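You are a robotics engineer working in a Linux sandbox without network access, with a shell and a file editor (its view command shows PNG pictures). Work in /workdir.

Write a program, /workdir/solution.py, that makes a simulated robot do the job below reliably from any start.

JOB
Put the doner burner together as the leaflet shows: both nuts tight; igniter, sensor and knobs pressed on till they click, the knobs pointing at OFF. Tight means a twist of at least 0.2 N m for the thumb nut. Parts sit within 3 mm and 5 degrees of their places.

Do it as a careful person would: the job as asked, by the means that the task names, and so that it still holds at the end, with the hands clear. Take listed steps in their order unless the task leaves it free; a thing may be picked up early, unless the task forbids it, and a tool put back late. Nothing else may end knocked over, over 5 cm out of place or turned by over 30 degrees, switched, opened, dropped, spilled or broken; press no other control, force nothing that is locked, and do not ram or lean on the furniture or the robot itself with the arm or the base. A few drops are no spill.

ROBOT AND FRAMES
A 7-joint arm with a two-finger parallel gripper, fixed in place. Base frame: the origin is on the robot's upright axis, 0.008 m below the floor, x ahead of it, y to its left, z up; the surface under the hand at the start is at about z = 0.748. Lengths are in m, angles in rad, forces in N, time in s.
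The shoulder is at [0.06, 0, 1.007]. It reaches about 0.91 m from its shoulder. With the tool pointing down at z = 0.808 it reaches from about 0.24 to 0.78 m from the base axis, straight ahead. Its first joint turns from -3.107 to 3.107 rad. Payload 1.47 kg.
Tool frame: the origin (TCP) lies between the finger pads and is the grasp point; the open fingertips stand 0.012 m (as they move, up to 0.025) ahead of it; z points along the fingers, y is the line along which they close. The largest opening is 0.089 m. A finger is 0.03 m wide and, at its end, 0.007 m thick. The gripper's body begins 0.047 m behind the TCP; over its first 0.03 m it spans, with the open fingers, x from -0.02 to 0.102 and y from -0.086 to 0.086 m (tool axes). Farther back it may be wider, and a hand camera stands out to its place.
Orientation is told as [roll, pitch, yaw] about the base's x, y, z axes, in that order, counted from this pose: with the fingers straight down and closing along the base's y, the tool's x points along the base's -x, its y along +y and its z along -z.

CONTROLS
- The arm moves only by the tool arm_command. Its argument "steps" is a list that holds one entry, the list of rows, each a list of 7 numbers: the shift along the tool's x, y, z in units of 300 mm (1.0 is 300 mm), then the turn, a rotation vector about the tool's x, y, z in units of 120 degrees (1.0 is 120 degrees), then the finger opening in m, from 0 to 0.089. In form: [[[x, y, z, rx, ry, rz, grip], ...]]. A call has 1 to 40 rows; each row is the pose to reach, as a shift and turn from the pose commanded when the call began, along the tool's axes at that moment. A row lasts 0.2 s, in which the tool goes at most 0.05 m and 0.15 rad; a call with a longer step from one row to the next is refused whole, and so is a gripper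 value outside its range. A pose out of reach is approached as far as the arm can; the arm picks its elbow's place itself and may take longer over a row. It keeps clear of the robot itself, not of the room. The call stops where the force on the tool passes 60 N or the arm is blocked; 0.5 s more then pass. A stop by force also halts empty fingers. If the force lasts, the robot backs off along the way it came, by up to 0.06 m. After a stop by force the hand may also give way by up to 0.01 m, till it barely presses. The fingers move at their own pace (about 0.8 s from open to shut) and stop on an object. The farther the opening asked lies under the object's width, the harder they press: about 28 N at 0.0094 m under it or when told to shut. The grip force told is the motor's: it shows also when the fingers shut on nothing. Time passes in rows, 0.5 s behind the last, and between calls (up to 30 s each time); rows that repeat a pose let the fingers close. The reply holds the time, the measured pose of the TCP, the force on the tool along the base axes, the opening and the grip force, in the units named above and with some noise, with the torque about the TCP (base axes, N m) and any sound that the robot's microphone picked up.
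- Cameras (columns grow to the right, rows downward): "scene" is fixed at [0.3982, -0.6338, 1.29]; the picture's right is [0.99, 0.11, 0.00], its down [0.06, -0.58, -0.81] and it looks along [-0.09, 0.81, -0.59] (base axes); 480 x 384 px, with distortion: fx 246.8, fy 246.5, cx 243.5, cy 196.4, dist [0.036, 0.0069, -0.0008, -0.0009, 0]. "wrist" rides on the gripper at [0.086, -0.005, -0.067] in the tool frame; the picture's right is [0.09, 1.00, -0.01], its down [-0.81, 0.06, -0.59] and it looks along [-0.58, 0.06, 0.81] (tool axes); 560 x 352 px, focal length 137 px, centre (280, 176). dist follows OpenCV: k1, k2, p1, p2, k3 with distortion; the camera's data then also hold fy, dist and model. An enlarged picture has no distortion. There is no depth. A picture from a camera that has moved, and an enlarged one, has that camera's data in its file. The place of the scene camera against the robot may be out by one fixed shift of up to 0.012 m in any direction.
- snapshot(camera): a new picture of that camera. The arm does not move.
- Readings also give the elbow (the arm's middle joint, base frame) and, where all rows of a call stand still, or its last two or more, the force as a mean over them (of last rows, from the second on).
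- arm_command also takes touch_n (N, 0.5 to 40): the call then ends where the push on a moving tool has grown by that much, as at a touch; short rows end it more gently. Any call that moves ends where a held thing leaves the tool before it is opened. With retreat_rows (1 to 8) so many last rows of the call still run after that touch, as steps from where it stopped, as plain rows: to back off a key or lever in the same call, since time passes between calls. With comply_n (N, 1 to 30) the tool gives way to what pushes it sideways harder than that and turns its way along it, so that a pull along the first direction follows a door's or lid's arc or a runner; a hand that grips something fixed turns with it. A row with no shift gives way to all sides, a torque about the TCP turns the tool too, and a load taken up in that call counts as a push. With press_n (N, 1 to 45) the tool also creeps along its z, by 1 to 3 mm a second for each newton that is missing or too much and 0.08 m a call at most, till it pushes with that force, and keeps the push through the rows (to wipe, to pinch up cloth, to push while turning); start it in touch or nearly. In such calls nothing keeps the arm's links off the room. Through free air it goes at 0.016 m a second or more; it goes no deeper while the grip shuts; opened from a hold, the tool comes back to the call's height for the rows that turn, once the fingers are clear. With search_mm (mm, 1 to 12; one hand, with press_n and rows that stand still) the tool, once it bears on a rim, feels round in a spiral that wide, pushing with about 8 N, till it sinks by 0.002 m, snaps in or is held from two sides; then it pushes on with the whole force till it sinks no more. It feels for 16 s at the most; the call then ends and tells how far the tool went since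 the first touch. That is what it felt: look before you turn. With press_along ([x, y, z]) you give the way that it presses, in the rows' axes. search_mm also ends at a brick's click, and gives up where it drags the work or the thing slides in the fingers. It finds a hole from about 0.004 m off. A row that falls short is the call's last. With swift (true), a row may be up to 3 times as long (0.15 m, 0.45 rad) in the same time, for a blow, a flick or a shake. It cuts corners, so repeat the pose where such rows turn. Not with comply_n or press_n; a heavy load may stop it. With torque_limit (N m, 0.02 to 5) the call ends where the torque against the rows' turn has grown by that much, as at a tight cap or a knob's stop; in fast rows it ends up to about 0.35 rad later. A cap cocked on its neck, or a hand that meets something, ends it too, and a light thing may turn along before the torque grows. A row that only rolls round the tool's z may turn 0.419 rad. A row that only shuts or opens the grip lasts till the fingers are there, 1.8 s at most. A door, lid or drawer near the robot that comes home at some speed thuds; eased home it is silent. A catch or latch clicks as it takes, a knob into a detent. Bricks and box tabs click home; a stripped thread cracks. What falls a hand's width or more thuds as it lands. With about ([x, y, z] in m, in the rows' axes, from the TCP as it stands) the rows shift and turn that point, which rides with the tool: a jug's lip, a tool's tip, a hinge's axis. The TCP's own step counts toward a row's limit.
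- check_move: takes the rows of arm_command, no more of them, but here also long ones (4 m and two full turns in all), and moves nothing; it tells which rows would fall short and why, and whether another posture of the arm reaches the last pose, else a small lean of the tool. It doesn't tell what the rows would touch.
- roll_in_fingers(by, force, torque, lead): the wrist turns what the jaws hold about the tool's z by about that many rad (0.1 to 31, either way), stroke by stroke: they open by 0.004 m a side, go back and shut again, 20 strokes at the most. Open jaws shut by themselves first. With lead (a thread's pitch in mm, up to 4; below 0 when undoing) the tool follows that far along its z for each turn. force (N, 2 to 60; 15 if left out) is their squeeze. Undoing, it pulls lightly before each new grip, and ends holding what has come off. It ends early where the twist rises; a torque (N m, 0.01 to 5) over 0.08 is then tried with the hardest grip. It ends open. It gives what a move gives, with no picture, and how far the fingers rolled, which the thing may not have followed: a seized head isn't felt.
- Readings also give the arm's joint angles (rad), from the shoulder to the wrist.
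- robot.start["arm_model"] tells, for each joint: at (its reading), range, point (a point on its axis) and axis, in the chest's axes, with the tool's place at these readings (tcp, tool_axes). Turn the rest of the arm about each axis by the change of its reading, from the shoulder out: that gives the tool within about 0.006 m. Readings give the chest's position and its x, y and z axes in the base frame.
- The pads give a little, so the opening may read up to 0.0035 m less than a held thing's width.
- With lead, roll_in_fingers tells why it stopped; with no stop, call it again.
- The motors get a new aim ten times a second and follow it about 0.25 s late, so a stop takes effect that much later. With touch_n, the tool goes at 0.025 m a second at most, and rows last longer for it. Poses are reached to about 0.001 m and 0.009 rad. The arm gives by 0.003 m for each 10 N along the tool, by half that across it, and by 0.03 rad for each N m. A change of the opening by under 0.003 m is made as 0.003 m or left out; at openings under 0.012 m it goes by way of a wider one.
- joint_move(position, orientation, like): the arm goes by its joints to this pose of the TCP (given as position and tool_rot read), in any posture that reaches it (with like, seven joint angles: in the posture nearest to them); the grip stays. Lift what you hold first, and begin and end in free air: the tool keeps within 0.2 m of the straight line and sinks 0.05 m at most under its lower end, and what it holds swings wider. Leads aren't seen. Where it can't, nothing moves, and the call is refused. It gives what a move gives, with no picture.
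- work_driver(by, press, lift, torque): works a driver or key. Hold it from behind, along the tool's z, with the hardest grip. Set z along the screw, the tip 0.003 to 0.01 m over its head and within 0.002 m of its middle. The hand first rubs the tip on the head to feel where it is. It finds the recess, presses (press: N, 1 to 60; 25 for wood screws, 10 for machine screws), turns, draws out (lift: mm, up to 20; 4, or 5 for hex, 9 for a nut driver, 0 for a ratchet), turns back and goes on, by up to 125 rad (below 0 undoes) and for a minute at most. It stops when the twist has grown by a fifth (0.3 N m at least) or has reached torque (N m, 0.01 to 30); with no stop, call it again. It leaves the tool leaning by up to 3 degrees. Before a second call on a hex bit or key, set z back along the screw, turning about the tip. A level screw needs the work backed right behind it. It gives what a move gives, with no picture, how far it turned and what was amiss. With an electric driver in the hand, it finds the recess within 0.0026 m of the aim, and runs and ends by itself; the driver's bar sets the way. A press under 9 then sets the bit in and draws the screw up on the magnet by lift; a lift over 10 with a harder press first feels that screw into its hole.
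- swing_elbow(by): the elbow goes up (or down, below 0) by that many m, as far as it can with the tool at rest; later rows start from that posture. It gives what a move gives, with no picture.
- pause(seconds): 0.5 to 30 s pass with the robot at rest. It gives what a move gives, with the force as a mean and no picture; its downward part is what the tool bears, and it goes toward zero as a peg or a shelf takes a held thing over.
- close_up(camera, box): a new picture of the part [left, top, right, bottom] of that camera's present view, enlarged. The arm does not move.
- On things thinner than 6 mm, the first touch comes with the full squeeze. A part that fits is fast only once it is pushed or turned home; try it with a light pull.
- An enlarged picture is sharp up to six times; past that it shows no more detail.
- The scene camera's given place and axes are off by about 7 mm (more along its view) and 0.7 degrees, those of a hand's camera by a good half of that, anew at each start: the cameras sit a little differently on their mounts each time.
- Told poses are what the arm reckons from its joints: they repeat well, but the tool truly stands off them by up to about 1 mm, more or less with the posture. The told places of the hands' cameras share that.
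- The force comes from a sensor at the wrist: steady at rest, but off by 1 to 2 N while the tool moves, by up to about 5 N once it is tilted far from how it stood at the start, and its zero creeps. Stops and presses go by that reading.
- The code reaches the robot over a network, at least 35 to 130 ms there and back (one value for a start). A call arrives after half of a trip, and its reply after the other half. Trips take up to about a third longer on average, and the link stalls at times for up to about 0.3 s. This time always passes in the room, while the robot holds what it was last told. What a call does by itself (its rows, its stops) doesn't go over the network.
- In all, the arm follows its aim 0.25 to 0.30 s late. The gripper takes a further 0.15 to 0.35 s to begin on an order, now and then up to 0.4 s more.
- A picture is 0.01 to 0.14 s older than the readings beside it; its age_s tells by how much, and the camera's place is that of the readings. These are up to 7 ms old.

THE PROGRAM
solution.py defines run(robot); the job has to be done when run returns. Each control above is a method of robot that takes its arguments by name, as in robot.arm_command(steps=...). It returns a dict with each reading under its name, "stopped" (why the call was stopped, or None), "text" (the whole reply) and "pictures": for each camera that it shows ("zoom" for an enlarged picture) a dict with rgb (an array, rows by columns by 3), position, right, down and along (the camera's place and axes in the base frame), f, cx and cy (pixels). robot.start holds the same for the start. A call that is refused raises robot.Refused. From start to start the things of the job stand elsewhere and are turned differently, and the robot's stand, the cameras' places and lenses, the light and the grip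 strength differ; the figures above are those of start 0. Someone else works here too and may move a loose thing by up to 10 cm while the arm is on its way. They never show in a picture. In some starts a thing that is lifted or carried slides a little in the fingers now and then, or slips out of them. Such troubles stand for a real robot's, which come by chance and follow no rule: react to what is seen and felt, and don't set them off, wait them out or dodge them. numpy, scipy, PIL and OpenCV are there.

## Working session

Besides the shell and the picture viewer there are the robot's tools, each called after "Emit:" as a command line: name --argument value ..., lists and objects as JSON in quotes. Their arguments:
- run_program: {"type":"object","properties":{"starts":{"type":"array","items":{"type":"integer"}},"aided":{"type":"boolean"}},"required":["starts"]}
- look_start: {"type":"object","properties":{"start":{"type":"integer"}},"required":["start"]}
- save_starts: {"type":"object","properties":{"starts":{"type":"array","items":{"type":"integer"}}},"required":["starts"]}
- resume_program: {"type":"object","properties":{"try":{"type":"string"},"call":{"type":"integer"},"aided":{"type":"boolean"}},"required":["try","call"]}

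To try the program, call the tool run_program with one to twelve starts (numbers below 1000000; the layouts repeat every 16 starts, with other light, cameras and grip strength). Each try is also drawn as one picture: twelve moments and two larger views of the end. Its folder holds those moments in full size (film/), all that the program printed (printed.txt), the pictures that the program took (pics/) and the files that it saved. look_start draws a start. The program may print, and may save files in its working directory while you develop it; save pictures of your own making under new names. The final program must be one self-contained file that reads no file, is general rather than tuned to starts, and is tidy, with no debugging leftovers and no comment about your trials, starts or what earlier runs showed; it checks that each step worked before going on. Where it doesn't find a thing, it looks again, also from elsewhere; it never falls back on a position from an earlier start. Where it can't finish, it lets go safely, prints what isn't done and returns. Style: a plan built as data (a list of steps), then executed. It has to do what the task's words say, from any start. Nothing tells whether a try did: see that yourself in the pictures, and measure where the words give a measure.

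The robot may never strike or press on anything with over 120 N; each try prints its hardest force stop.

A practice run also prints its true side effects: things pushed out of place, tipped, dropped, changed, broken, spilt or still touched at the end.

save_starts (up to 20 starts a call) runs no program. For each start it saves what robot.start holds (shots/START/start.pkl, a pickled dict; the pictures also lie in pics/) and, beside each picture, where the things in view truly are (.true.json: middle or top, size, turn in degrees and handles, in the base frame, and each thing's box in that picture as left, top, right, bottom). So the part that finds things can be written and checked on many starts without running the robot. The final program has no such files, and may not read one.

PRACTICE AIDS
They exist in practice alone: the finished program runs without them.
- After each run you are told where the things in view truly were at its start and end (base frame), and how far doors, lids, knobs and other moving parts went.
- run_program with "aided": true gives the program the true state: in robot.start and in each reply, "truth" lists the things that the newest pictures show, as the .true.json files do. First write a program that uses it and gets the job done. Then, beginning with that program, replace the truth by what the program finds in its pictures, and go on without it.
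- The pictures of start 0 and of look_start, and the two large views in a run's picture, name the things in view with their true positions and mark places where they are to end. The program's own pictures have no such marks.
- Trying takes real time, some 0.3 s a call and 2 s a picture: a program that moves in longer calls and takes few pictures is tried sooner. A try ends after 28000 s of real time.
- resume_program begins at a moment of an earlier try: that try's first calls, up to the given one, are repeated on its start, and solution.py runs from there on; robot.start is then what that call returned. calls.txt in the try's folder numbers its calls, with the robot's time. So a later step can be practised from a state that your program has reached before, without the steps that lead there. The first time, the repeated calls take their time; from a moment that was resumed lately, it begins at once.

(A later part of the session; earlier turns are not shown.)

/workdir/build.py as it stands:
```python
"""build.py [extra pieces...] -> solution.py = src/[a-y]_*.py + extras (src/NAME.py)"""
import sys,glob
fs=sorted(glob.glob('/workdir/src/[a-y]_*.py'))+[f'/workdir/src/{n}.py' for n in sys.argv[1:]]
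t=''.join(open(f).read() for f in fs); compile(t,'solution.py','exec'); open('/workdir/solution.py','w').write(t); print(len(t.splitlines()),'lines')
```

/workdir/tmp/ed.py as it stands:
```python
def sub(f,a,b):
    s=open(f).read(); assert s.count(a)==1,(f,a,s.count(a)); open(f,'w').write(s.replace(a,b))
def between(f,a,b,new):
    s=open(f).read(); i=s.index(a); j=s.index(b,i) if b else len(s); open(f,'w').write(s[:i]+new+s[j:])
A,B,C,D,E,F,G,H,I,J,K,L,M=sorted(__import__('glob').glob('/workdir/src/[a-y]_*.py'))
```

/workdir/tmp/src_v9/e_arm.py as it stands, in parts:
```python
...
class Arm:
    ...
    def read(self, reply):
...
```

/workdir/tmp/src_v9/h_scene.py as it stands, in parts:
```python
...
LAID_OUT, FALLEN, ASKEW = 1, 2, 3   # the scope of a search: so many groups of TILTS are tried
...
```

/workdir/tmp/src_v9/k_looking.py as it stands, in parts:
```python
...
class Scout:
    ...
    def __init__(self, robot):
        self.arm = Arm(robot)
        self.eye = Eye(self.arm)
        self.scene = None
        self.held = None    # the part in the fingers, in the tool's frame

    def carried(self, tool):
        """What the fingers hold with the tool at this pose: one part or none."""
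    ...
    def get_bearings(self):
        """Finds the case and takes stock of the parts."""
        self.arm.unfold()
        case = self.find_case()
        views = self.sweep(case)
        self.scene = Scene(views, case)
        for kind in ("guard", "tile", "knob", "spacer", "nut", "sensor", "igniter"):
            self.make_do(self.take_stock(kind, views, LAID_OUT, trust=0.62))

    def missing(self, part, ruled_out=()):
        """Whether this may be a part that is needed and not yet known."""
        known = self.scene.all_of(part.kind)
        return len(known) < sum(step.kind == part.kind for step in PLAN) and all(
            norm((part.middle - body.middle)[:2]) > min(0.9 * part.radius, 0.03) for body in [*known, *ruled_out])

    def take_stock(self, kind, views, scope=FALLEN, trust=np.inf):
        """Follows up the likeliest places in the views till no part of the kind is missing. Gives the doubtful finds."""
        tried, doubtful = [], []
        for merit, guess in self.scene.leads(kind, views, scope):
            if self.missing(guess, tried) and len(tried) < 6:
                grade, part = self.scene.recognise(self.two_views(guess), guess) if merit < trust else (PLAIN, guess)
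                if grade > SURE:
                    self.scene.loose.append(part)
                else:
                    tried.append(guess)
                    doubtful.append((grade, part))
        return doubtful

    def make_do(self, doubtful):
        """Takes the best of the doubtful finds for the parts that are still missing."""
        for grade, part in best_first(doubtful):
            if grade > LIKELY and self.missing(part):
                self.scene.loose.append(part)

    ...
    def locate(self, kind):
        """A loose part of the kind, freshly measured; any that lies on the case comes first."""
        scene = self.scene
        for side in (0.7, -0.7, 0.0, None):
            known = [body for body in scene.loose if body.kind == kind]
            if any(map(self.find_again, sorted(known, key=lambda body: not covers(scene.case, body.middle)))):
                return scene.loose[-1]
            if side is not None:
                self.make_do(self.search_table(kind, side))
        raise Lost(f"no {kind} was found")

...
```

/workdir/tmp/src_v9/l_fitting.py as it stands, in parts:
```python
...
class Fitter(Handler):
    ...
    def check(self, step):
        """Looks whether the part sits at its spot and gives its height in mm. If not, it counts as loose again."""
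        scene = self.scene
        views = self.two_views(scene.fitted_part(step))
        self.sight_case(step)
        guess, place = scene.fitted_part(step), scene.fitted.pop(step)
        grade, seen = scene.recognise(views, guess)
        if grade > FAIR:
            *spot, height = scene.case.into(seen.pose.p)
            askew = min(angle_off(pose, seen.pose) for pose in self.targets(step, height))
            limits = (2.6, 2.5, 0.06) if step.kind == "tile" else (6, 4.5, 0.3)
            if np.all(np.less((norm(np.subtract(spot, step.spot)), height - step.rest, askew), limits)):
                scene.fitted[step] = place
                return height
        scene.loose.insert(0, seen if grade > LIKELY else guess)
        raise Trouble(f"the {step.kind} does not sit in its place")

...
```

```bash
cd /workdir && python3 - <<'EOF'
exec(open('/workdir/tmp/ed.py').read())
sub(K,'''        self.held = None    # the part in the fingers, in the tool's frame
''','''        self.held = None    # the part in the fingers, in the tool's frame
        self.examined = []  # guesses of the present search that were followed up in vain
''')
sub(K,'''            self.make_do(self.take_stock(kind, views, LAID_OUT, trust=0.62))
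''','''            self.examined.clear()
            self.make_do(self.take_stock(kind, views, LAID_OUT, trust=0.62))
''')
sub(K,"        tried, doubtful = [], []\n","        doubtful = []\n")
sub(K,"self.missing(guess, tried) and len(tried) < 6","self.missing(guess, self.examined) and len(doubtful) < 6")
sub(K,"tried.append(guess)","self.examined.append(guess)")
sub(K,'''        scene = self.scene
        for side in (0.7''','''        scene = self.scene
        self.examined.clear()
        for side in (0.7''')
sub(L,"(2.6, 2.5, 0.06)","(2.6, 2.7, 0.06)")
EOF
python3 build.py dbg; awk 'length>120{print FILENAME":"FNR": "length}' src/[a-m]_*.py
```

```text
2171 lines
src/e_arm.py:181: 121
src/f_search.py:190: 122
src/h_scene.py:218: 122
src/i_grasps.py:175: 122
src/k_looking.py:129: 121
src/l_fitting.py:160: 121
```

Emit:
run_program --starts '[300,301,302,303,304,305,306,307,308,309,310,311]'

```text
start 300: the program ran to its end; ended at 1575 s after 999 calls; force stops 0; side effects: none; picture: runs/044_start300/film.png
truly, at the start (base frame, m): burner case middle [0.698, -0.09, 0.784], turned -84.0 degrees; burner tile middle [0.637, 0.158, 0.744], turned 86.0 degrees; burner tile middle [0.709, 0.232, 0.744], turned -52.0 degrees; burner tile middle [0.634, 0.283, 0.744], turned 135.0 degrees; burner tile middle [0.336, 0.062, 0.744], turned 71.0 degrees; burner guard middle [0.516, -0.097, 0.756], turned 88.0 degrees; spacer middle [0.462, -0.196, 0.749], turned 55.0 degrees; spacer middle [0.454, -0.275, 0.749], turned 105.0 degrees; thumb nut middle [0.729, -0.359, 0.745], turned 96.0 degrees; gas knob middle [0.501, -0.425, 0.761], turned -119.0 degrees; spark igniter middle [0.609, -0.474, 0.773], turned -102.0 degrees; thumb nut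 middle [0.438, -0.353, 0.745], turned -79.0 degrees; gas knob middle [0.4, -0.479, 0.752], turned 93.0 degrees; flame sensor middle [0.574, -0.551, 0.773], turned 1.0 degrees; guard rest middle [0.533, -0.085, 0.745], turned -89.0 degrees
truly, at the end (base frame, m): burner case middle [0.699, -0.092, 0.784], turned -84.0 degrees; burner tile middle [0.744, -0.185, 0.79], turned -84.0 degrees; burner tile middle [0.723, 0.033, 0.79], turned -84.0 degrees; burner tile middle [0.737, -0.111, 0.79], turned 96.0 degrees; burner tile middle [0.73, -0.04, 0.79], turned -85.0 degrees; burner guard middle [0.735, -0.075, 0.81], turned 96.0 degrees; spacer middle [0.717, 0.092, 0.795], turned 60.0 degrees; thumb nut middle [0.75, -0.243, 0.822], turned 9.0 degrees; gas knob middle [0.673, -0.212, 0.803], turned -84.0 degrees; spark igniter middle [0.68, -0.008, 0.811], turned -50.0 degrees; thumb nut middle [0.717, 0.092, 0.822], turned -135.0 degrees; gas knob middle [0.647, 0.047, 0.803], turned -84.0 degrees; flame sensor middle [0.694, -0.153, 0.811], turned 36.0 degrees; burner leaflet middle [0.943, -0.122, 0.874], turned -92.0 degrees; guard rest middle [0.533, -0.085, 0.745], turned -89.0 degrees; parts board middle [0.555, -0.45, 0.749], turned -94.0 degrees

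start 301: the program ran to its end; ended at 1649 s after 1022 calls; force stops 0; side effects: none; picture: runs/044_start301/film.png
truly, at the start (base frame, m): burner case middle [0.655, 0.205, 0.785], turned -90.0 degrees; burner tile middle [0.421, 0.466, 0.746], turned -171.0 degrees; burner tile middle [0.314, 0.566, 0.746], turned 135.0 degrees; burner tile middle [0.365, 0.213, 0.746], turned -49.0 degrees; burner tile middle [0.615, 0.531, 0.746], turned -48.0 degrees; burner guard middle [0.508, 0.222, 0.758], turned -94.0 degrees; spacer middle [0.505, -0.354, 0.75], turned 18.0 degrees; spacer middle [0.703, -0.069, 0.75], turned 68.0 degrees; thumb nut middle [0.592, -0.1, 0.755], turned -152.0 degrees; gas knob middle [0.463, -0.175, 0.754], turned -159.0 degrees; spark igniter middle [0.679, -0.228, 0.774], turned -115.0 degrees; thumb nut middle [0.86, -0.068, 0.746], turned -86.0 degrees; gas knob middle [0.591, -0.356, 0.754], turned -97.0 degrees; flame sensor middle [0.645, -0.177, 0.774], turned 49.0 degrees; guard rest middle [0.514, 0.216, 0.747], turned -86.0 degrees
truly, at the end (base frame, m): burner case middle [0.655, 0.205, 0.785], turned -90.0 degrees; burner tile middle [0.69, 0.326, 0.791], turned -90.0 degrees; burner tile middle [0.691, 0.182, 0.791], turned 90.0 degrees; burner tile middle [0.69, 0.109, 0.791], turned 90.0 degrees; burner tile middle [0.691, 0.253, 0.791], turned 90.0 degrees; burner guard middle [0.691, 0.217, 0.811], turned -90.0 degrees; spacer middle [0.691, 0.385, 0.796], turned 84.0 degrees; thumb nut middle [0.691, 0.051, 0.822], turned -127.0 degrees; gas knob middle [0.618, 0.346, 0.804], turned -90.0 degrees; spark igniter middle [0.644, 0.29, 0.812], turned -52.0 degrees; thumb nut middle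 [0.691, 0.384, 0.822], turned -41.0 degrees; gas knob middle [0.618, 0.089, 0.804], turned -90.0 degrees; flame sensor middle [0.644, 0.146, 0.812], turned 76.0 degrees; guard rest middle [0.514, 0.216, 0.747], turned -85.0 degrees; parts board middle [0.618, -0.161, 0.75], turned -61.0 degrees; burner leaflet middle [0.897, 0.308, 0.868], turned -82.0 degrees

start 302: the program ran to its end; ended at 1671 s after 994 calls; force stops 0; side effects: none; picture: runs/044_start302/film.png
truly, at the start (base frame, m): burner case middle [0.7, 0.169, 0.791], turned -72.0 degrees; burner tile middle [0.561, 0.454, 0.752], turned 101.0 degrees; burner tile middle [0.298, 0.396, 0.752], turned 51.0 degrees; burner tile middle [0.543, 0.586, 0.752], turned 178.0 degrees; burner tile middle [0.777, 0.412, 0.752], turned 78.0 degrees; burner guard middle [0.492, 0.218, 0.763], turned 89.0 degrees; spacer middle [0.758, -0.152, 0.756], turned 15.0 degrees; spacer middle [0.503, -0.281, 0.756], turned -125.0 degrees; thumb nut middle [0.835, -0.163, 0.752], turned 84.0 degrees; gas knob middle [0.562, -0.266, 0.768], turned -37.0 degrees; spark igniter middle [0.651, -0.299, 0.779], turned 148.0 degrees; thumb nut middle [0.392, -0.25, 0.752], turned 177.0 degrees; gas knob middle [0.494, -0.343, 0.76], turned 7.0 degrees; flame sensor middle [0.65, -0.239, 0.779], turned -3.0 degrees; parts board middle [0.61, -0.238, 0.756], turned -94.0 degrees
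truly, at the end (base frame, m): burner case middle [0.7, 0.169, 0.791], turned -72.0 degrees; burner tile middle [0.741, 0.158, 0.796], turned -72.0 degrees; burner tile middle [0.764, 0.09, 0.796], turned -72.0 degrees; burner tile middle [0.697, 0.293, 0.796], turned -72.0 degrees; burner tile middle [0.719, 0.225, 0.796], turned 108.0 degrees; burner guard middle [0.731, 0.192, 0.816], turned -72.0 degrees; spacer middle [0.679, 0.347, 0.801], turned 46.0 degrees; thumb nut middle [0.781, 0.036, 0.827], turned -25.0 degrees; gas knob middle [0.623, 0.289, 0.809], turned -72.0 degrees; spark igniter middle [0.665, 0.245, 0.817], turned -164.0 degrees; thumb nut middle [0.679, 0.347, 0.827], turned 162.0 degrees; gas knob middle [0.701, 0.049, 0.809], turned -72.0 degrees; flame sensor middle [0.709, 0.11, 0.817], turned 14.0 degrees; burner leaflet middle [0.944, 0.126, 0.877], turned -90.0 degrees; guard rest middle [0.492, 0.218, 0.752], turned -91.0 degrees; parts board middle [0.61, -0.238, 0.756], turned -94.0 degrees

start 303: the program ran to its end; ended at 1459 s after 929 calls; force stops 0; side effects: none; picture: runs/044_start303/film.png
truly, at the start (base frame, m): burner case middle [0.701, -0.066, 0.781], turned -80.0 degrees; burner tile middle [0.548, 0.196, 0.743], turned 69.0 degrees; burner tile middle [0.33, 0.118, 0.743], turned -14.0 degrees; burner tile middle [0.556, 0.43, 0.743], turned 60.0 degrees; burner tile middle [0.654, 0.291, 0.743], turned 158.0 degrees; burner guard middle [0.54, -0.052, 0.754], turned -94.0 degrees; spacer middle [0.522, -0.26, 0.747], turned 67.0 degrees; spacer middle [0.474, -0.363, 0.747], turned -80.0 degrees; thumb nut middle [0.467, -0.2, 0.744], turned 175.0 degrees; gas knob middle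 [0.579, -0.428, 0.758], turned -96.0 degrees; spark igniter middle [0.631, -0.462, 0.769], turned -47.0 degrees; thumb nut middle [0.363, -0.038, 0.744], turned -2.0 degrees; gas knob middle [0.351, -0.461, 0.75], turned -8.0 degrees; flame sensor middle [0.66, -0.424, 0.769], turned -137.0 degrees; guard rest middle [0.531, -0.027, 0.743], turned -81.0 degrees; parts board middle [0.609, -0.4, 0.747], turned -99.0 degrees
truly, at the end (base frame, m): burner case middle [0.701, -0.066, 0.781], turned -80.0 degrees; burner tile middle [0.75, -0.15, 0.786], turned -80.0 degrees; burner tile middle [0.726, -0.015, 0.786], turned -80.0 degrees; burner tile middle [0.714, 0.052, 0.786], turned -80.0 degrees; burner tile middle [0.738, -0.082, 0.786], turned 101.0 degrees; burner guard middle [0.732, -0.048, 0.805], turned -80.0 degrees; spacer middle [0.705, 0.107, 0.79], turned 77.0 degrees; thumb nut middle [0.704, 0.107, 0.815], turned -7.0 degrees; gas knob middle [0.642, 0.059, 0.798], turned -80.0 degrees; spark igniter middle [0.677, 0.011, 0.805], turned -3.0 degrees; thumb nut middle [0.76, -0.204, 0.815], turned 97.0 degrees; gas knob middle [0.686, -0.181, 0.798], turned -80.0 degrees; flame sensor middle [0.701, -0.124, 0.805], turned -111.0 degrees; burner leaflet middle [0.944, -0.033, 0.867], turned -77.0 degrees; guard rest middle [0.531, -0.027, 0.743], turned -81.0 degrees; parts board middle [0.609, -0.4, 0.747], turned -99.0 degrees

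start 304: the program ran to its end; ended at 1417 s after 884 calls; force stops 0; side effects: none; picture: runs/044_start304/film.png
truly, at the start (base frame, m): burner case middle [0.644, 0.073, 0.79], turned -98.0 degrees; burner tile middle [0.332, 0.197, 0.754], turned 71.0 degrees; burner tile middle [0.359, 0.438, 0.754], turned -8.0 degrees; burner tile middle [0.586, 0.398, 0.754], turned -162.0 degrees; burner tile middle [0.519, 0.446, 0.754], turned 31.0 degrees; burner guard middle [0.483, 0.131, 0.766], turned -83.0 degrees; spacer middle [0.496, -0.077, 0.758], turned -118.0 degrees; spacer middle [0.779, 0.026, 0.758], turned 4.0 degrees; thumb nut middle [0.748, -0.321, 0.754], turned 58.0 degrees; gas knob middle [0.54, -0.276, 0.769], turned -105.0 degrees; spark igniter middle [0.623, -0.317, 0.779], turned -154.0 degrees; thumb nut middle [0.405, -0.324, 0.754], turned -178.0 degrees; gas knob middle [0.576, -0.343, 0.769], turned -19.0 degrees; flame sensor middle [0.641, -0.277, 0.779], turned -18.0 degrees; guard rest middle [0.467, 0.154, 0.755], turned -66.0 degrees
truly, at the end (base frame, m): burner case middle [0.644, 0.073, 0.79], turned -98.0 degrees; burner tile middle [0.682, 0.112, 0.796], turned 82.0 degrees; burner tile middle [0.692, 0.179, 0.796], turned 82.0 degrees; burner tile middle [0.674, 0.047, 0.796], turned -98.0 degrees; burner tile middle [0.664, -0.019, 0.796], turned 82.0 degrees; burner guard middle [0.678, 0.079, 0.814], turned -98.0 degrees; spacer middle [0.699, 0.232, 0.8], turned -123.0 degrees; thumb nut middle [0.699, 0.232, 0.825], turned 162.0 degrees; gas knob middle [0.627, 0.206, 0.808], turned -98.0 degrees; spark igniter middle [0.645, 0.151, 0.815], turned -72.0 degrees; thumb nut middle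 [0.657, -0.073, 0.825], turned -85.0 degrees; gas knob middle [0.595, -0.029, 0.808], turned -98.0 degrees; flame sensor middle [0.627, 0.019, 0.815], turned 5.0 degrees; parts board middle [0.585, -0.248, 0.758], turned -71.0 degrees; guard rest middle [0.467, 0.154, 0.755], turned -66.0 degrees; burner leaflet middle [0.882, 0.184, 0.883], turned -79.0 degrees

start 305: the program ran to its end; ended at 1684 s after 1000 calls; force stops 0; side effects: none; picture: runs/044_start305/film.png
truly, at the start (base frame, m): burner case middle [0.653, 0.353, 0.779], turned -88.0 degrees; burner tile middle [0.37, 0.539, 0.743], turned 109.0 degrees; burner tile middle [0.25, 0.558, 0.743], turned -46.0 degrees; burner tile middle [0.461, 0.592, 0.743], turned -130.0 degrees; burner tile middle [0.284, 0.317, 0.743], turned 132.0 degrees; burner guard middle [0.498, 0.238, 0.755], turned -85.0 degrees; spacer middle [0.449, 0.097, 0.747], turned 6.0 degrees; spacer middle [0.428, 0.137, 0.747], turned -36.0 degrees; thumb nut middle [0.495, -0.123, 0.743], turned 59.0 degrees; gas knob middle [0.581, -0.068, 0.757], turned -107.0 degrees; spark igniter middle [0.678, -0.118, 0.768], turned -22.0 degrees; thumb nut middle [0.751, 0.019, 0.743], turned -85.0 degrees; gas knob middle [0.737, -0.086, 0.75], turned -21.0 degrees; flame sensor middle [0.658, -0.076, 0.768], turned -64.0 degrees; guard rest middle [0.511, 0.247, 0.744], turned -78.0 degrees
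truly, at the end (base frame, m): burner case middle [0.651, 0.351, 0.779], turned -88.0 degrees; burner tile middle [0.68, 0.462, 0.784], turned 92.0 degrees; burner tile middle [0.687, 0.265, 0.784], turned -88.0 degrees; burner tile middle [0.684, 0.331, 0.784], turned -88.0 degrees; burner tile middle [0.681, 0.396, 0.784], turned 92.0 degrees; burner guard middle [0.684, 0.363, 0.802], turned -88.0 degrees; spacer middle [0.678, 0.515, 0.788], turned 112.0 degrees; thumb nut middle [0.677, 0.515, 0.813], turned 123.0 degrees; gas knob middle [0.612, 0.478, 0.796], turned -88.0 degrees; spark igniter middle [0.638, 0.427, 0.803], turned 24.0 degrees; thumb nut middle [0.689, 0.211, 0.813], turned -97.0 degrees; gas knob middle [0.621, 0.244, 0.796], turned -87.0 degrees; flame sensor middle [0.644, 0.296, 0.803], turned -28.0 degrees; guard rest middle [0.511, 0.247, 0.744], turned -78.0 degrees; burner leaflet middle [0.92, 0.239, 0.88], turned -73.0 degrees

start 306: the program ran to its end; ended at 1534 s after 1000 calls; force stops 0; side effects: none; picture: runs/044_start306/film.png
truly, at the start (base frame, m): burner case middle [0.676, -0.073, 0.786], turned -114.0 degrees; burner tile middle [0.802, 0.209, 0.745], turned -75.0 degrees; burner tile middle [0.682, 0.259, 0.745], turned 68.0 degrees; burner tile middle [0.454, 0.054, 0.745], turned 118.0 degrees; burner tile middle [0.408, 0.22, 0.745], turned 1.0 degrees; burner guard middle [0.52, 0.03, 0.756], turned 66.0 degrees; spacer middle [0.494, -0.58, 0.75], turned 85.0 degrees; spacer middle [0.417, -0.151, 0.75], turned -106.0 degrees; thumb nut middle [0.485, -0.456, 0.754], turned 28.0 degrees; gas knob middle [0.429, -0.359, 0.761], turned 130.0 degrees; spark igniter middle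 [0.538, -0.398, 0.773], turned 173.0 degrees; thumb nut middle [0.63, -0.338, 0.745], turned 138.0 degrees; gas knob middle [0.272, -0.366, 0.753], turned -113.0 degrees; flame sensor middle [0.53, -0.459, 0.773], turned -173.0 degrees; parts board middle [0.507, -0.371, 0.75], turned -108.0 degrees
truly, at the end (base frame, m): burner case middle [0.676, -0.073, 0.786], turned -114.0 degrees; burner tile middle [0.762, 0.025, 0.792], turned -114.0 degrees; burner tile middle [0.67, -0.178, 0.792], turned 66.0 degrees; burner tile middle [0.7, -0.11, 0.792], turned -114.0 degrees; burner tile middle [0.731, -0.043, 0.792], turned 65.0 degrees; burner guard middle [0.716, -0.077, 0.812], turned 66.0 degrees; spacer middle [0.787, 0.081, 0.796], turned 179.0 degrees; thumb nut middle [0.644, -0.234, 0.824], turned -30.0 degrees; gas knob middle [0.702, 0.076, 0.805], turned -115.0 degrees; spark igniter middle [0.703, 0.011, 0.813], turned -138.0 degrees; thumb nut middle [0.787, 0.08, 0.824], turned 123.0 degrees; gas knob middle [0.591, -0.167, 0.805], turned -114.0 degrees; flame sensor middle [0.641, -0.125, 0.813], turned -136.0 degrees; guard rest middle [0.541, 0.02, 0.745], turned -109.0 degrees; parts board middle [0.507, -0.371, 0.75], turned -108.0 degrees; burner leaflet middle [0.907, -0.13, 0.879], turned -107.0 degrees

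start 307: the program ran to its end; ended at 1501 s after 977 calls; force stops 0; side effects: none; picture: runs/044_start307/film.png
truly, at the start (base frame, m): burner case middle [0.673, -0.03, 0.794], turned -86.0 degrees; burner tile middle [0.684, 0.238, 0.755], turned 22.0 degrees; burner tile middle [0.324, 0.369, 0.755], turned 171.0 degrees; burner tile middle [0.426, 0.393, 0.755], turned -137.0 degrees; burner tile middle [0.514, 0.265, 0.755], turned -121.0 degrees; burner guard middle [0.413, -0.043, 0.766], turned 107.0 degrees; spacer middle [0.355, -0.281, 0.76], turned -52.0 degrees; spacer middle [0.591, -0.316, 0.768], turned -127.0 degrees; thumb nut middle [0.699, -0.525, 0.756], turned 103.0 degrees; gas knob middle [0.466, -0.349, 0.767], turned 177.0 degrees; spark igniter middle [0.613, -0.377, 0.782], turned 108.0 degrees; thumb nut middle [0.479, -0.249, 0.756], turned -1.0 degrees; gas knob middle [0.589, -0.424, 0.771], turned -57.0 degrees; flame sensor middle [0.629, -0.474, 0.782], turned -63.0 degrees; guard rest middle [0.435, -0.027, 0.756], turned -68.0 degrees; burner leaflet middle [0.87, -0.003, 0.878], turned -88.0 degrees
truly, at the end (base frame, m): burner case middle [0.673, -0.03, 0.794], turned -86.0 degrees; burner tile middle [0.709, -0.051, 0.799], turned 94.0 degrees; burner tile middle [0.7, 0.09, 0.799], turned -86.0 degrees; burner tile middle [0.704, 0.02, 0.799], turned 94.0 degrees; burner tile middle [0.715, -0.121, 0.799], turned 94.0 degrees; burner guard middle [0.707, -0.015, 0.819], turned 94.0 degrees; spacer middle [0.695, 0.148, 0.804], turned 36.0 degrees; thumb nut middle [0.694, 0.147, 0.83], turned -65.0 degrees; gas knob middle [0.645, -0.146, 0.812], turned -86.0 degrees; spark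 igniter middle [0.656, 0.052, 0.819], turned 150.0 degrees; thumb nut middle [0.719, -0.178, 0.83], turned 162.0 degrees; gas knob middle [0.626, 0.105, 0.812], turned -86.0 degrees; flame sensor middle [0.667, -0.089, 0.819], turned -28.0 degrees; burner leaflet middle [0.87, -0.003, 0.878], turned -88.0 degrees; guard rest middle [0.435, -0.027, 0.756], turned -68.0 degrees; parts board middle [0.572, -0.385, 0.76], turned -76.0 degrees

start 308: the program ran to its end; ended at 1661 s after 1070 calls; force stops 0; side effects: none; picture: runs/044_start308/film.png
truly, at the start (base frame, m): burner case middle [0.678, 0.143, 0.788], turned -88.0 degrees; burner tile middle [0.71, 0.513, 0.75], turned -97.0 degrees; burner tile middle [0.426, 0.462, 0.75], turned -149.0 degrees; burner tile middle [0.568, 0.521, 0.75], turned -44.0 degrees; burner tile middle [0.345, 0.214, 0.75], turned -25.0 degrees; burner guard middle [0.498, 0.118, 0.759], turned 105.0 degrees; spacer middle [0.441, 0.007, 0.754], turned -97.0 degrees; spacer middle [0.366, -0.063, 0.754], turned -54.0 degrees; thumb nut middle [0.724, -0.133, 0.758], turned -93.0 degrees; gas knob middle [0.639, -0.244, 0.765], turned -57.0 degrees; spark igniter middle [0.64, -0.31, 0.777], turned -4.0 degrees; thumb nut middle [0.43, -0.144, 0.75], turned 124.0 degrees; gas knob middle [0.556, -0.414, 0.757], turned -156.0 degrees; flame sensor middle [0.689, -0.231, 0.777], turned 18.0 degrees; guard rest middle [0.521, 0.13, 0.75], turned -77.0 degrees
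truly, at the end (base frame, m): burner case middle [0.678, 0.143, 0.788], turned -88.0 degrees; burner tile middle [0.718, 0.052, 0.794], turned -88.0 degrees; burner tile middle [0.715, 0.122, 0.794], turned -88.0 degrees; burner tile middle [0.708, 0.263, 0.794], turned 92.0 degrees; burner tile middle [0.712, 0.192, 0.794], turned 92.0 degrees; burner guard middle [0.713, 0.157, 0.813], turned 92.0 degrees; spacer middle [0.706, 0.32, 0.798], turned -36.0 degrees; thumb nut middle [0.719, -0.006, 0.825], turned 85.0 degrees; gas knob middle [0.646, 0.028, 0.807], turned -87.0 degrees; spark igniter middle [0.664, 0.225, 0.814], turned 46.0 degrees; thumb nut middle [0.706, 0.32, 0.825], turned 12.0 degrees; gas knob middle [0.636, 0.28, 0.807], turned -88.0 degrees; flame sensor middle [0.67, 0.084, 0.814], turned 36.0 degrees; guard rest middle [0.521, 0.13, 0.75], turned -77.0 degrees; burner leaflet middle [0.944, 0.074, 0.886], turned -90.0 degrees; parts board middle [0.641, -0.208, 0.754], turned -102.0 degrees

start 309: the program ran to its end; ended at 1460 s after 908 calls; force stops 0; side effects: none; picture: runs/044_start309/film.png
truly, at the start (base frame, m): burner case middle [0.63, -0.271, 0.786], turned -106.0 degrees; burner tile middle [0.742, 0.105, 0.748], turned 71.0 degrees; burner tile middle [0.41, -0.015, 0.748], turned -47.0 degrees; burner tile middle [0.708, 0.006, 0.748], turned -10.0 degrees; burner tile middle [0.511, -0.026, 0.748], turned -50.0 degrees; burner guard middle [0.453, -0.285, 0.759], turned 54.0 degrees; spacer middle [0.492, -0.518, 0.76], turned 146.0 degrees; spacer middle [0.426, -0.727, 0.753], turned -8.0 degrees; thumb nut middle [0.612, -0.51, 0.749], turned 66.0 degrees; gas knob middle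 [0.279, -0.405, 0.756], turned -144.0 degrees; spark igniter middle [0.472, -0.615, 0.774], turned 153.0 degrees; thumb nut middle [0.431, -0.489, 0.757], turned -10.0 degrees; gas knob middle [0.304, -0.657, 0.756], turned 108.0 degrees; flame sensor middle [0.482, -0.665, 0.774], turned -102.0 degrees; guard rest middle [0.443, -0.277, 0.749], turned -106.0 degrees
truly, at the end (base frame, m): burner case middle [0.629, -0.27, 0.786], turned -106.0 degrees; burner tile middle [0.656, -0.301, 0.791], turned -106.0 degrees; burner tile middle [0.693, -0.17, 0.791], turned 74.0 degrees; burner tile middle [0.637, -0.367, 0.791], turned -106.0 degrees; burner tile middle [0.674, -0.236, 0.791], turned -106.0 degrees; burner guard middle [0.665, -0.269, 0.81], turned 74.0 degrees; spacer middle [0.708, -0.117, 0.795], turned 51.0 degrees; thumb nut middle [0.708, -0.117, 0.82], turned 43.0 degrees; gas knob middle [0.565, -0.366, 0.803], turned -106.0 degrees; spark igniter middle [0.641, -0.191, 0.81], turned -163.0 degrees; thumb nut middle [0.622, -0.419, 0.82], turned -49.0 degrees; gas knob middle [0.632, -0.133, 0.803], turned -106.0 degrees; flame sensor middle [0.604, -0.322, 0.81], turned -72.0 degrees; guard rest middle [0.443, -0.277, 0.749], turned -106.0 degrees; burner leaflet middle [0.879, -0.374, 0.868], turned -117.0 degrees; parts board middle [0.455, -0.591, 0.753], turned -108.0 degrees

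start 310: the program ran to its end; ended at 1516 s after 945 calls; force stops 0; side effects: none; picture: runs/044_start310/film.png
truly, at the start (base frame, m): burner case middle [0.678, 0.138, 0.793], turned -80.0 degrees; burner tile middle [0.605, 0.526, 0.753], turned 151.0 degrees; burner tile middle [0.594, 0.443, 0.753], turned -33.0 degrees; burner tile middle [0.513, 0.38, 0.753], turned -2.0 degrees; burner tile middle [0.378, 0.187, 0.753], turned -12.0 degrees; burner guard middle [0.474, 0.124, 0.764], turned 87.0 degrees; spacer middle [0.493, -0.128, 0.766], turned -79.0 degrees; spacer middle [0.74, -0.291, 0.757], turned -171.0 degrees; thumb nut middle [0.482, -0.213, 0.761], turned -171.0 degrees; gas knob middle [0.548, -0.21, 0.769], turned 32.0 degrees; spark igniter middle [0.625, -0.23, 0.781], turned 138.0 degrees; thumb nut middle [0.322, -0.283, 0.753], turned 114.0 degrees; gas knob middle [0.581, -0.324, 0.769], turned -35.0 degrees; flame sensor middle [0.61, -0.303, 0.781], turned 61.0 degrees; parts board middle [0.566, -0.227, 0.757], turned -73.0 degrees; guard rest middle [0.487, 0.114, 0.753], turned -80.0 degrees
truly, at the end (base frame, m): burner case middle [0.678, 0.138, 0.793], turned -80.0 degrees; burner tile middle [0.731, 0.048, 0.799], turned -80.0 degrees; burner tile middle [0.706, 0.193, 0.799], turned 100.0 degrees; burner tile middle [0.718, 0.121, 0.799], turned 100.0 degrees; burner tile middle [0.693, 0.265, 0.799], turned 100.0 degrees; burner guard middle [0.712, 0.156, 0.819], turned 100.0 degrees; spacer middle [0.682, 0.323, 0.803], turned -132.0 degrees; thumb nut middle [0.741, -0.01, 0.83], turned -179.0 degrees; gas knob middle [0.662, 0.015, 0.812], turned -80.0 degrees; spark igniter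 middle [0.653, 0.221, 0.82], turned 176.0 degrees; thumb nut middle [0.683, 0.323, 0.83], turned 148.0 degrees; gas knob middle [0.617, 0.273, 0.812], turned -81.0 degrees; flame sensor middle [0.678, 0.077, 0.82], turned 42.0 degrees; guard rest middle [0.487, 0.114, 0.753], turned -80.0 degrees; burner leaflet middle [0.913, 0.234, 0.888], turned -82.0 degrees; parts board middle [0.566, -0.227, 0.757], turned -73.0 degrees

start 311: the program ran to its end; ended at 1852 s after 1213 calls; force stops 0; side effects: none; picture: runs/044_start311/film.png
truly, at the start (base frame, m): burner case middle [0.656, 0.205, 0.791], turned -84.0 degrees; burner tile middle [0.473, 0.682, 0.754], turned 43.0 degrees; burner tile middle [0.709, 0.5, 0.754], turned -161.0 degrees; burner tile middle [0.31, 0.418, 0.754], turned -37.0 degrees; burner tile middle [0.547, 0.479, 0.754], turned -9.0 degrees; burner guard middle [0.507, 0.182, 0.767], turned -91.0 degrees; spacer middle [0.644, -0.034, 0.759], turned -124.0 degrees; spacer middle [0.778, -0.038, 0.759], turned 15.0 degrees; thumb nut middle [0.408, -0.205, 0.755], turned 69.0 degrees; gas knob middle [0.491, -0.183, 0.761], turned -140.0 degrees; spark igniter middle [0.671, -0.196, 0.78], turned 10.0 degrees; thumb nut middle [0.42, 0.116, 0.755], turned 6.0 degrees; gas knob middle [0.64, -0.231, 0.769], turned -50.0 degrees; guard rest middle [0.499, 0.172, 0.756], turned -69.0 degrees; parts board middle [0.62, -0.175, 0.759], turned -65.0 degrees
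truly, at the end (base frame, m): burner case middle [0.656, 0.205, 0.791], turned -84.0 degrees; burner tile middle [0.692, 0.187, 0.796], turned 96.0 degrees; burner tile middle [0.699, 0.121, 0.796], turned -83.0 degrees; burner tile middle [0.684, 0.253, 0.796], turned -84.0 degrees; burner tile middle [0.677, 0.32, 0.796], turned 96.0 degrees; burner guard middle [0.688, 0.22, 0.815], turned -84.0 degrees; spacer middle [0.671, 0.374, 0.801], turned 111.0 degrees; thumb nut middle [0.671, 0.374, 0.825], turned -37.0 degrees; gas knob middle [0.607, 0.331, 0.808], turned -84.0 degrees; spark igniter middle [0.638, 0.282, 0.815], turned 62.0 degrees; thumb nut middle [0.705, 0.066, 0.825], turned -164.0 degrees; gas knob middle [0.634, 0.094, 0.808], turned -84.0 degrees; flame sensor middle [0.653, 0.149, 0.815], turned 115.0 degrees; guard rest middle [0.499, 0.172, 0.756], turned -69.0 degrees; burner leaflet middle [0.895, 0.182, 0.891], turned -76.0 degrees; parts board middle [0.62, -0.175, 0.759], turned -65.0 degrees
```

```bash
cd /workdir; ./sm 044 | cut -c1-120; for d in runs/044_*; do grep -c "heard: snap" $d/log.txt; done | xargs; grep -h "LARGE.*case" runs/044_*/log.txt | cut -c9-13 | xargs
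```

```text
== /workdir/runs/044_start300 13 steps
TTTTTTTTTTTTTTTT
== /workdir/runs/044_start301 16 steps
PRINT tile 2: the fingers did not get hold of the tile
  SETDOWN tile
PRINT tile 2: the arm was stopped (stopped in row 4: the held thing left the tool; the commanded pose is now the measure
PRINT tile 4: the arm was stopped (stopped in row 13: the held thing left the tool; the commanded pose is now the measur
TTTTTTTTTTTTTFTT
== /workdir/runs/044_start302 14 steps
  SETDOWN tile
PRINT nut 2: the fingers did not get hold of the nut
TTTTTTTTTTTTTTTT
== /workdir/runs/044_start303 13 steps
TTTTFTFTTTTTTTFF
== /workdir/runs/044_start304 13 steps
TTTTTTTTTTTTTTTT
== /workdir/runs/044_start305 13 steps
TTTFTTTFFTTTTTFF
== /workdir/runs/044_start306 13 steps
  SETDOWN tile
TTTTTTTTTTTTTTFT
== /workdir/runs/044_start307 16 steps
PRINT tile 2: the arm was stopped (stopped in row 1: the held thing left the tool; the commanded pose is now the measure
  SETDOWN tile
PRINT spacer 1: the fingers did not get hold of the spacer
PRINT spacer 1: the fingers met something on their way to the spacer
TTTTTTTTTTTTTTTT
== /workdir/runs/044_start308 15 steps
PRINT tile 1: the fingers did not get hold of the tile
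  SETDOWN tile
PRINT DRAG tile[0.777  0.5064 0.7497] yaw83 tilt0
PRINT DRAG tile[0.7548 0.4941 0.7497] yaw83 tilt0
  SETDOWN tile
PRINT nut 2: the arm was stopped (stopped in row 3: the held thing left the tool; the commanded pose is now the measured
TTTTTTTTTTTTTTFT
== /workdir/runs/044_start309 14 steps
PRINT spacer 1: the fingers did not get hold of the spacer
TTTTTTTTTTTTTTTT
== /workdir/runs/044_start310 15 steps
PRINT tile 1: the tile is no longer where it was
  SETDOWN tile
PRINT guard: the guard does not sit in its place
TTTTTTTTTTTTTTTT
== /workdir/runs/044_start311 15 steps
  SETDOWN tile
PRINT sensor: the sensor is no longer where it was
PRINT sensor: the sensor is no longer where it was
TTTTTTTTTTTTTTTT
4 4 4 4 4 4 4 4 4 4 4 4
0.72 0.76 0.59 0.72 0.62 0.57 0.68 0.70 0.70 0.67 0.73 0.67
```

```bash
cd /workdir && wc -l src/[a-y]_*.py && cat build.py && awk 'length>120{print FILENAME":"FNR": "length}' src/[a-y]_*.py
```

```text
  109 src/a_base.py
  175 src/b_solids.py
  100 src/c_shapes.py
  176 src/d_vision.py
  222 src/e_arm.py
  201 src/f_search.py
   64 src/g_eye.py
  224 src/h_scene.py
  200 src/i_grasps.py
   27 src/j_plan.py
  238 src/k_looking.py
  322 src/l_fitting.py
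   35 src/m_run.py
 2093 total
"""build.py [extra pieces...] -> solution.py = src/[a-y]_*.py + extras (src/NAME.py)"""
import sys,glob
fs=sorted(glob.glob('/workdir/src/[a-y]_*.py'))+[f'/workdir/src/{n}.py' for n in sys.argv[1:]]
t=''.join(open(f).read() for f in fs); compile(t,'solution.py','exec'); open('/workdir/solution.py','w').write(t); print(len(t.splitlines()),'lines')
src/e_arm.py:181: 121
src/f_search.py:190: 122
src/h_scene.py:218: 122
src/i_grasps.py:175: 122
src/k_looking.py:129: 121
src/l_fitting.py:160: 121
```

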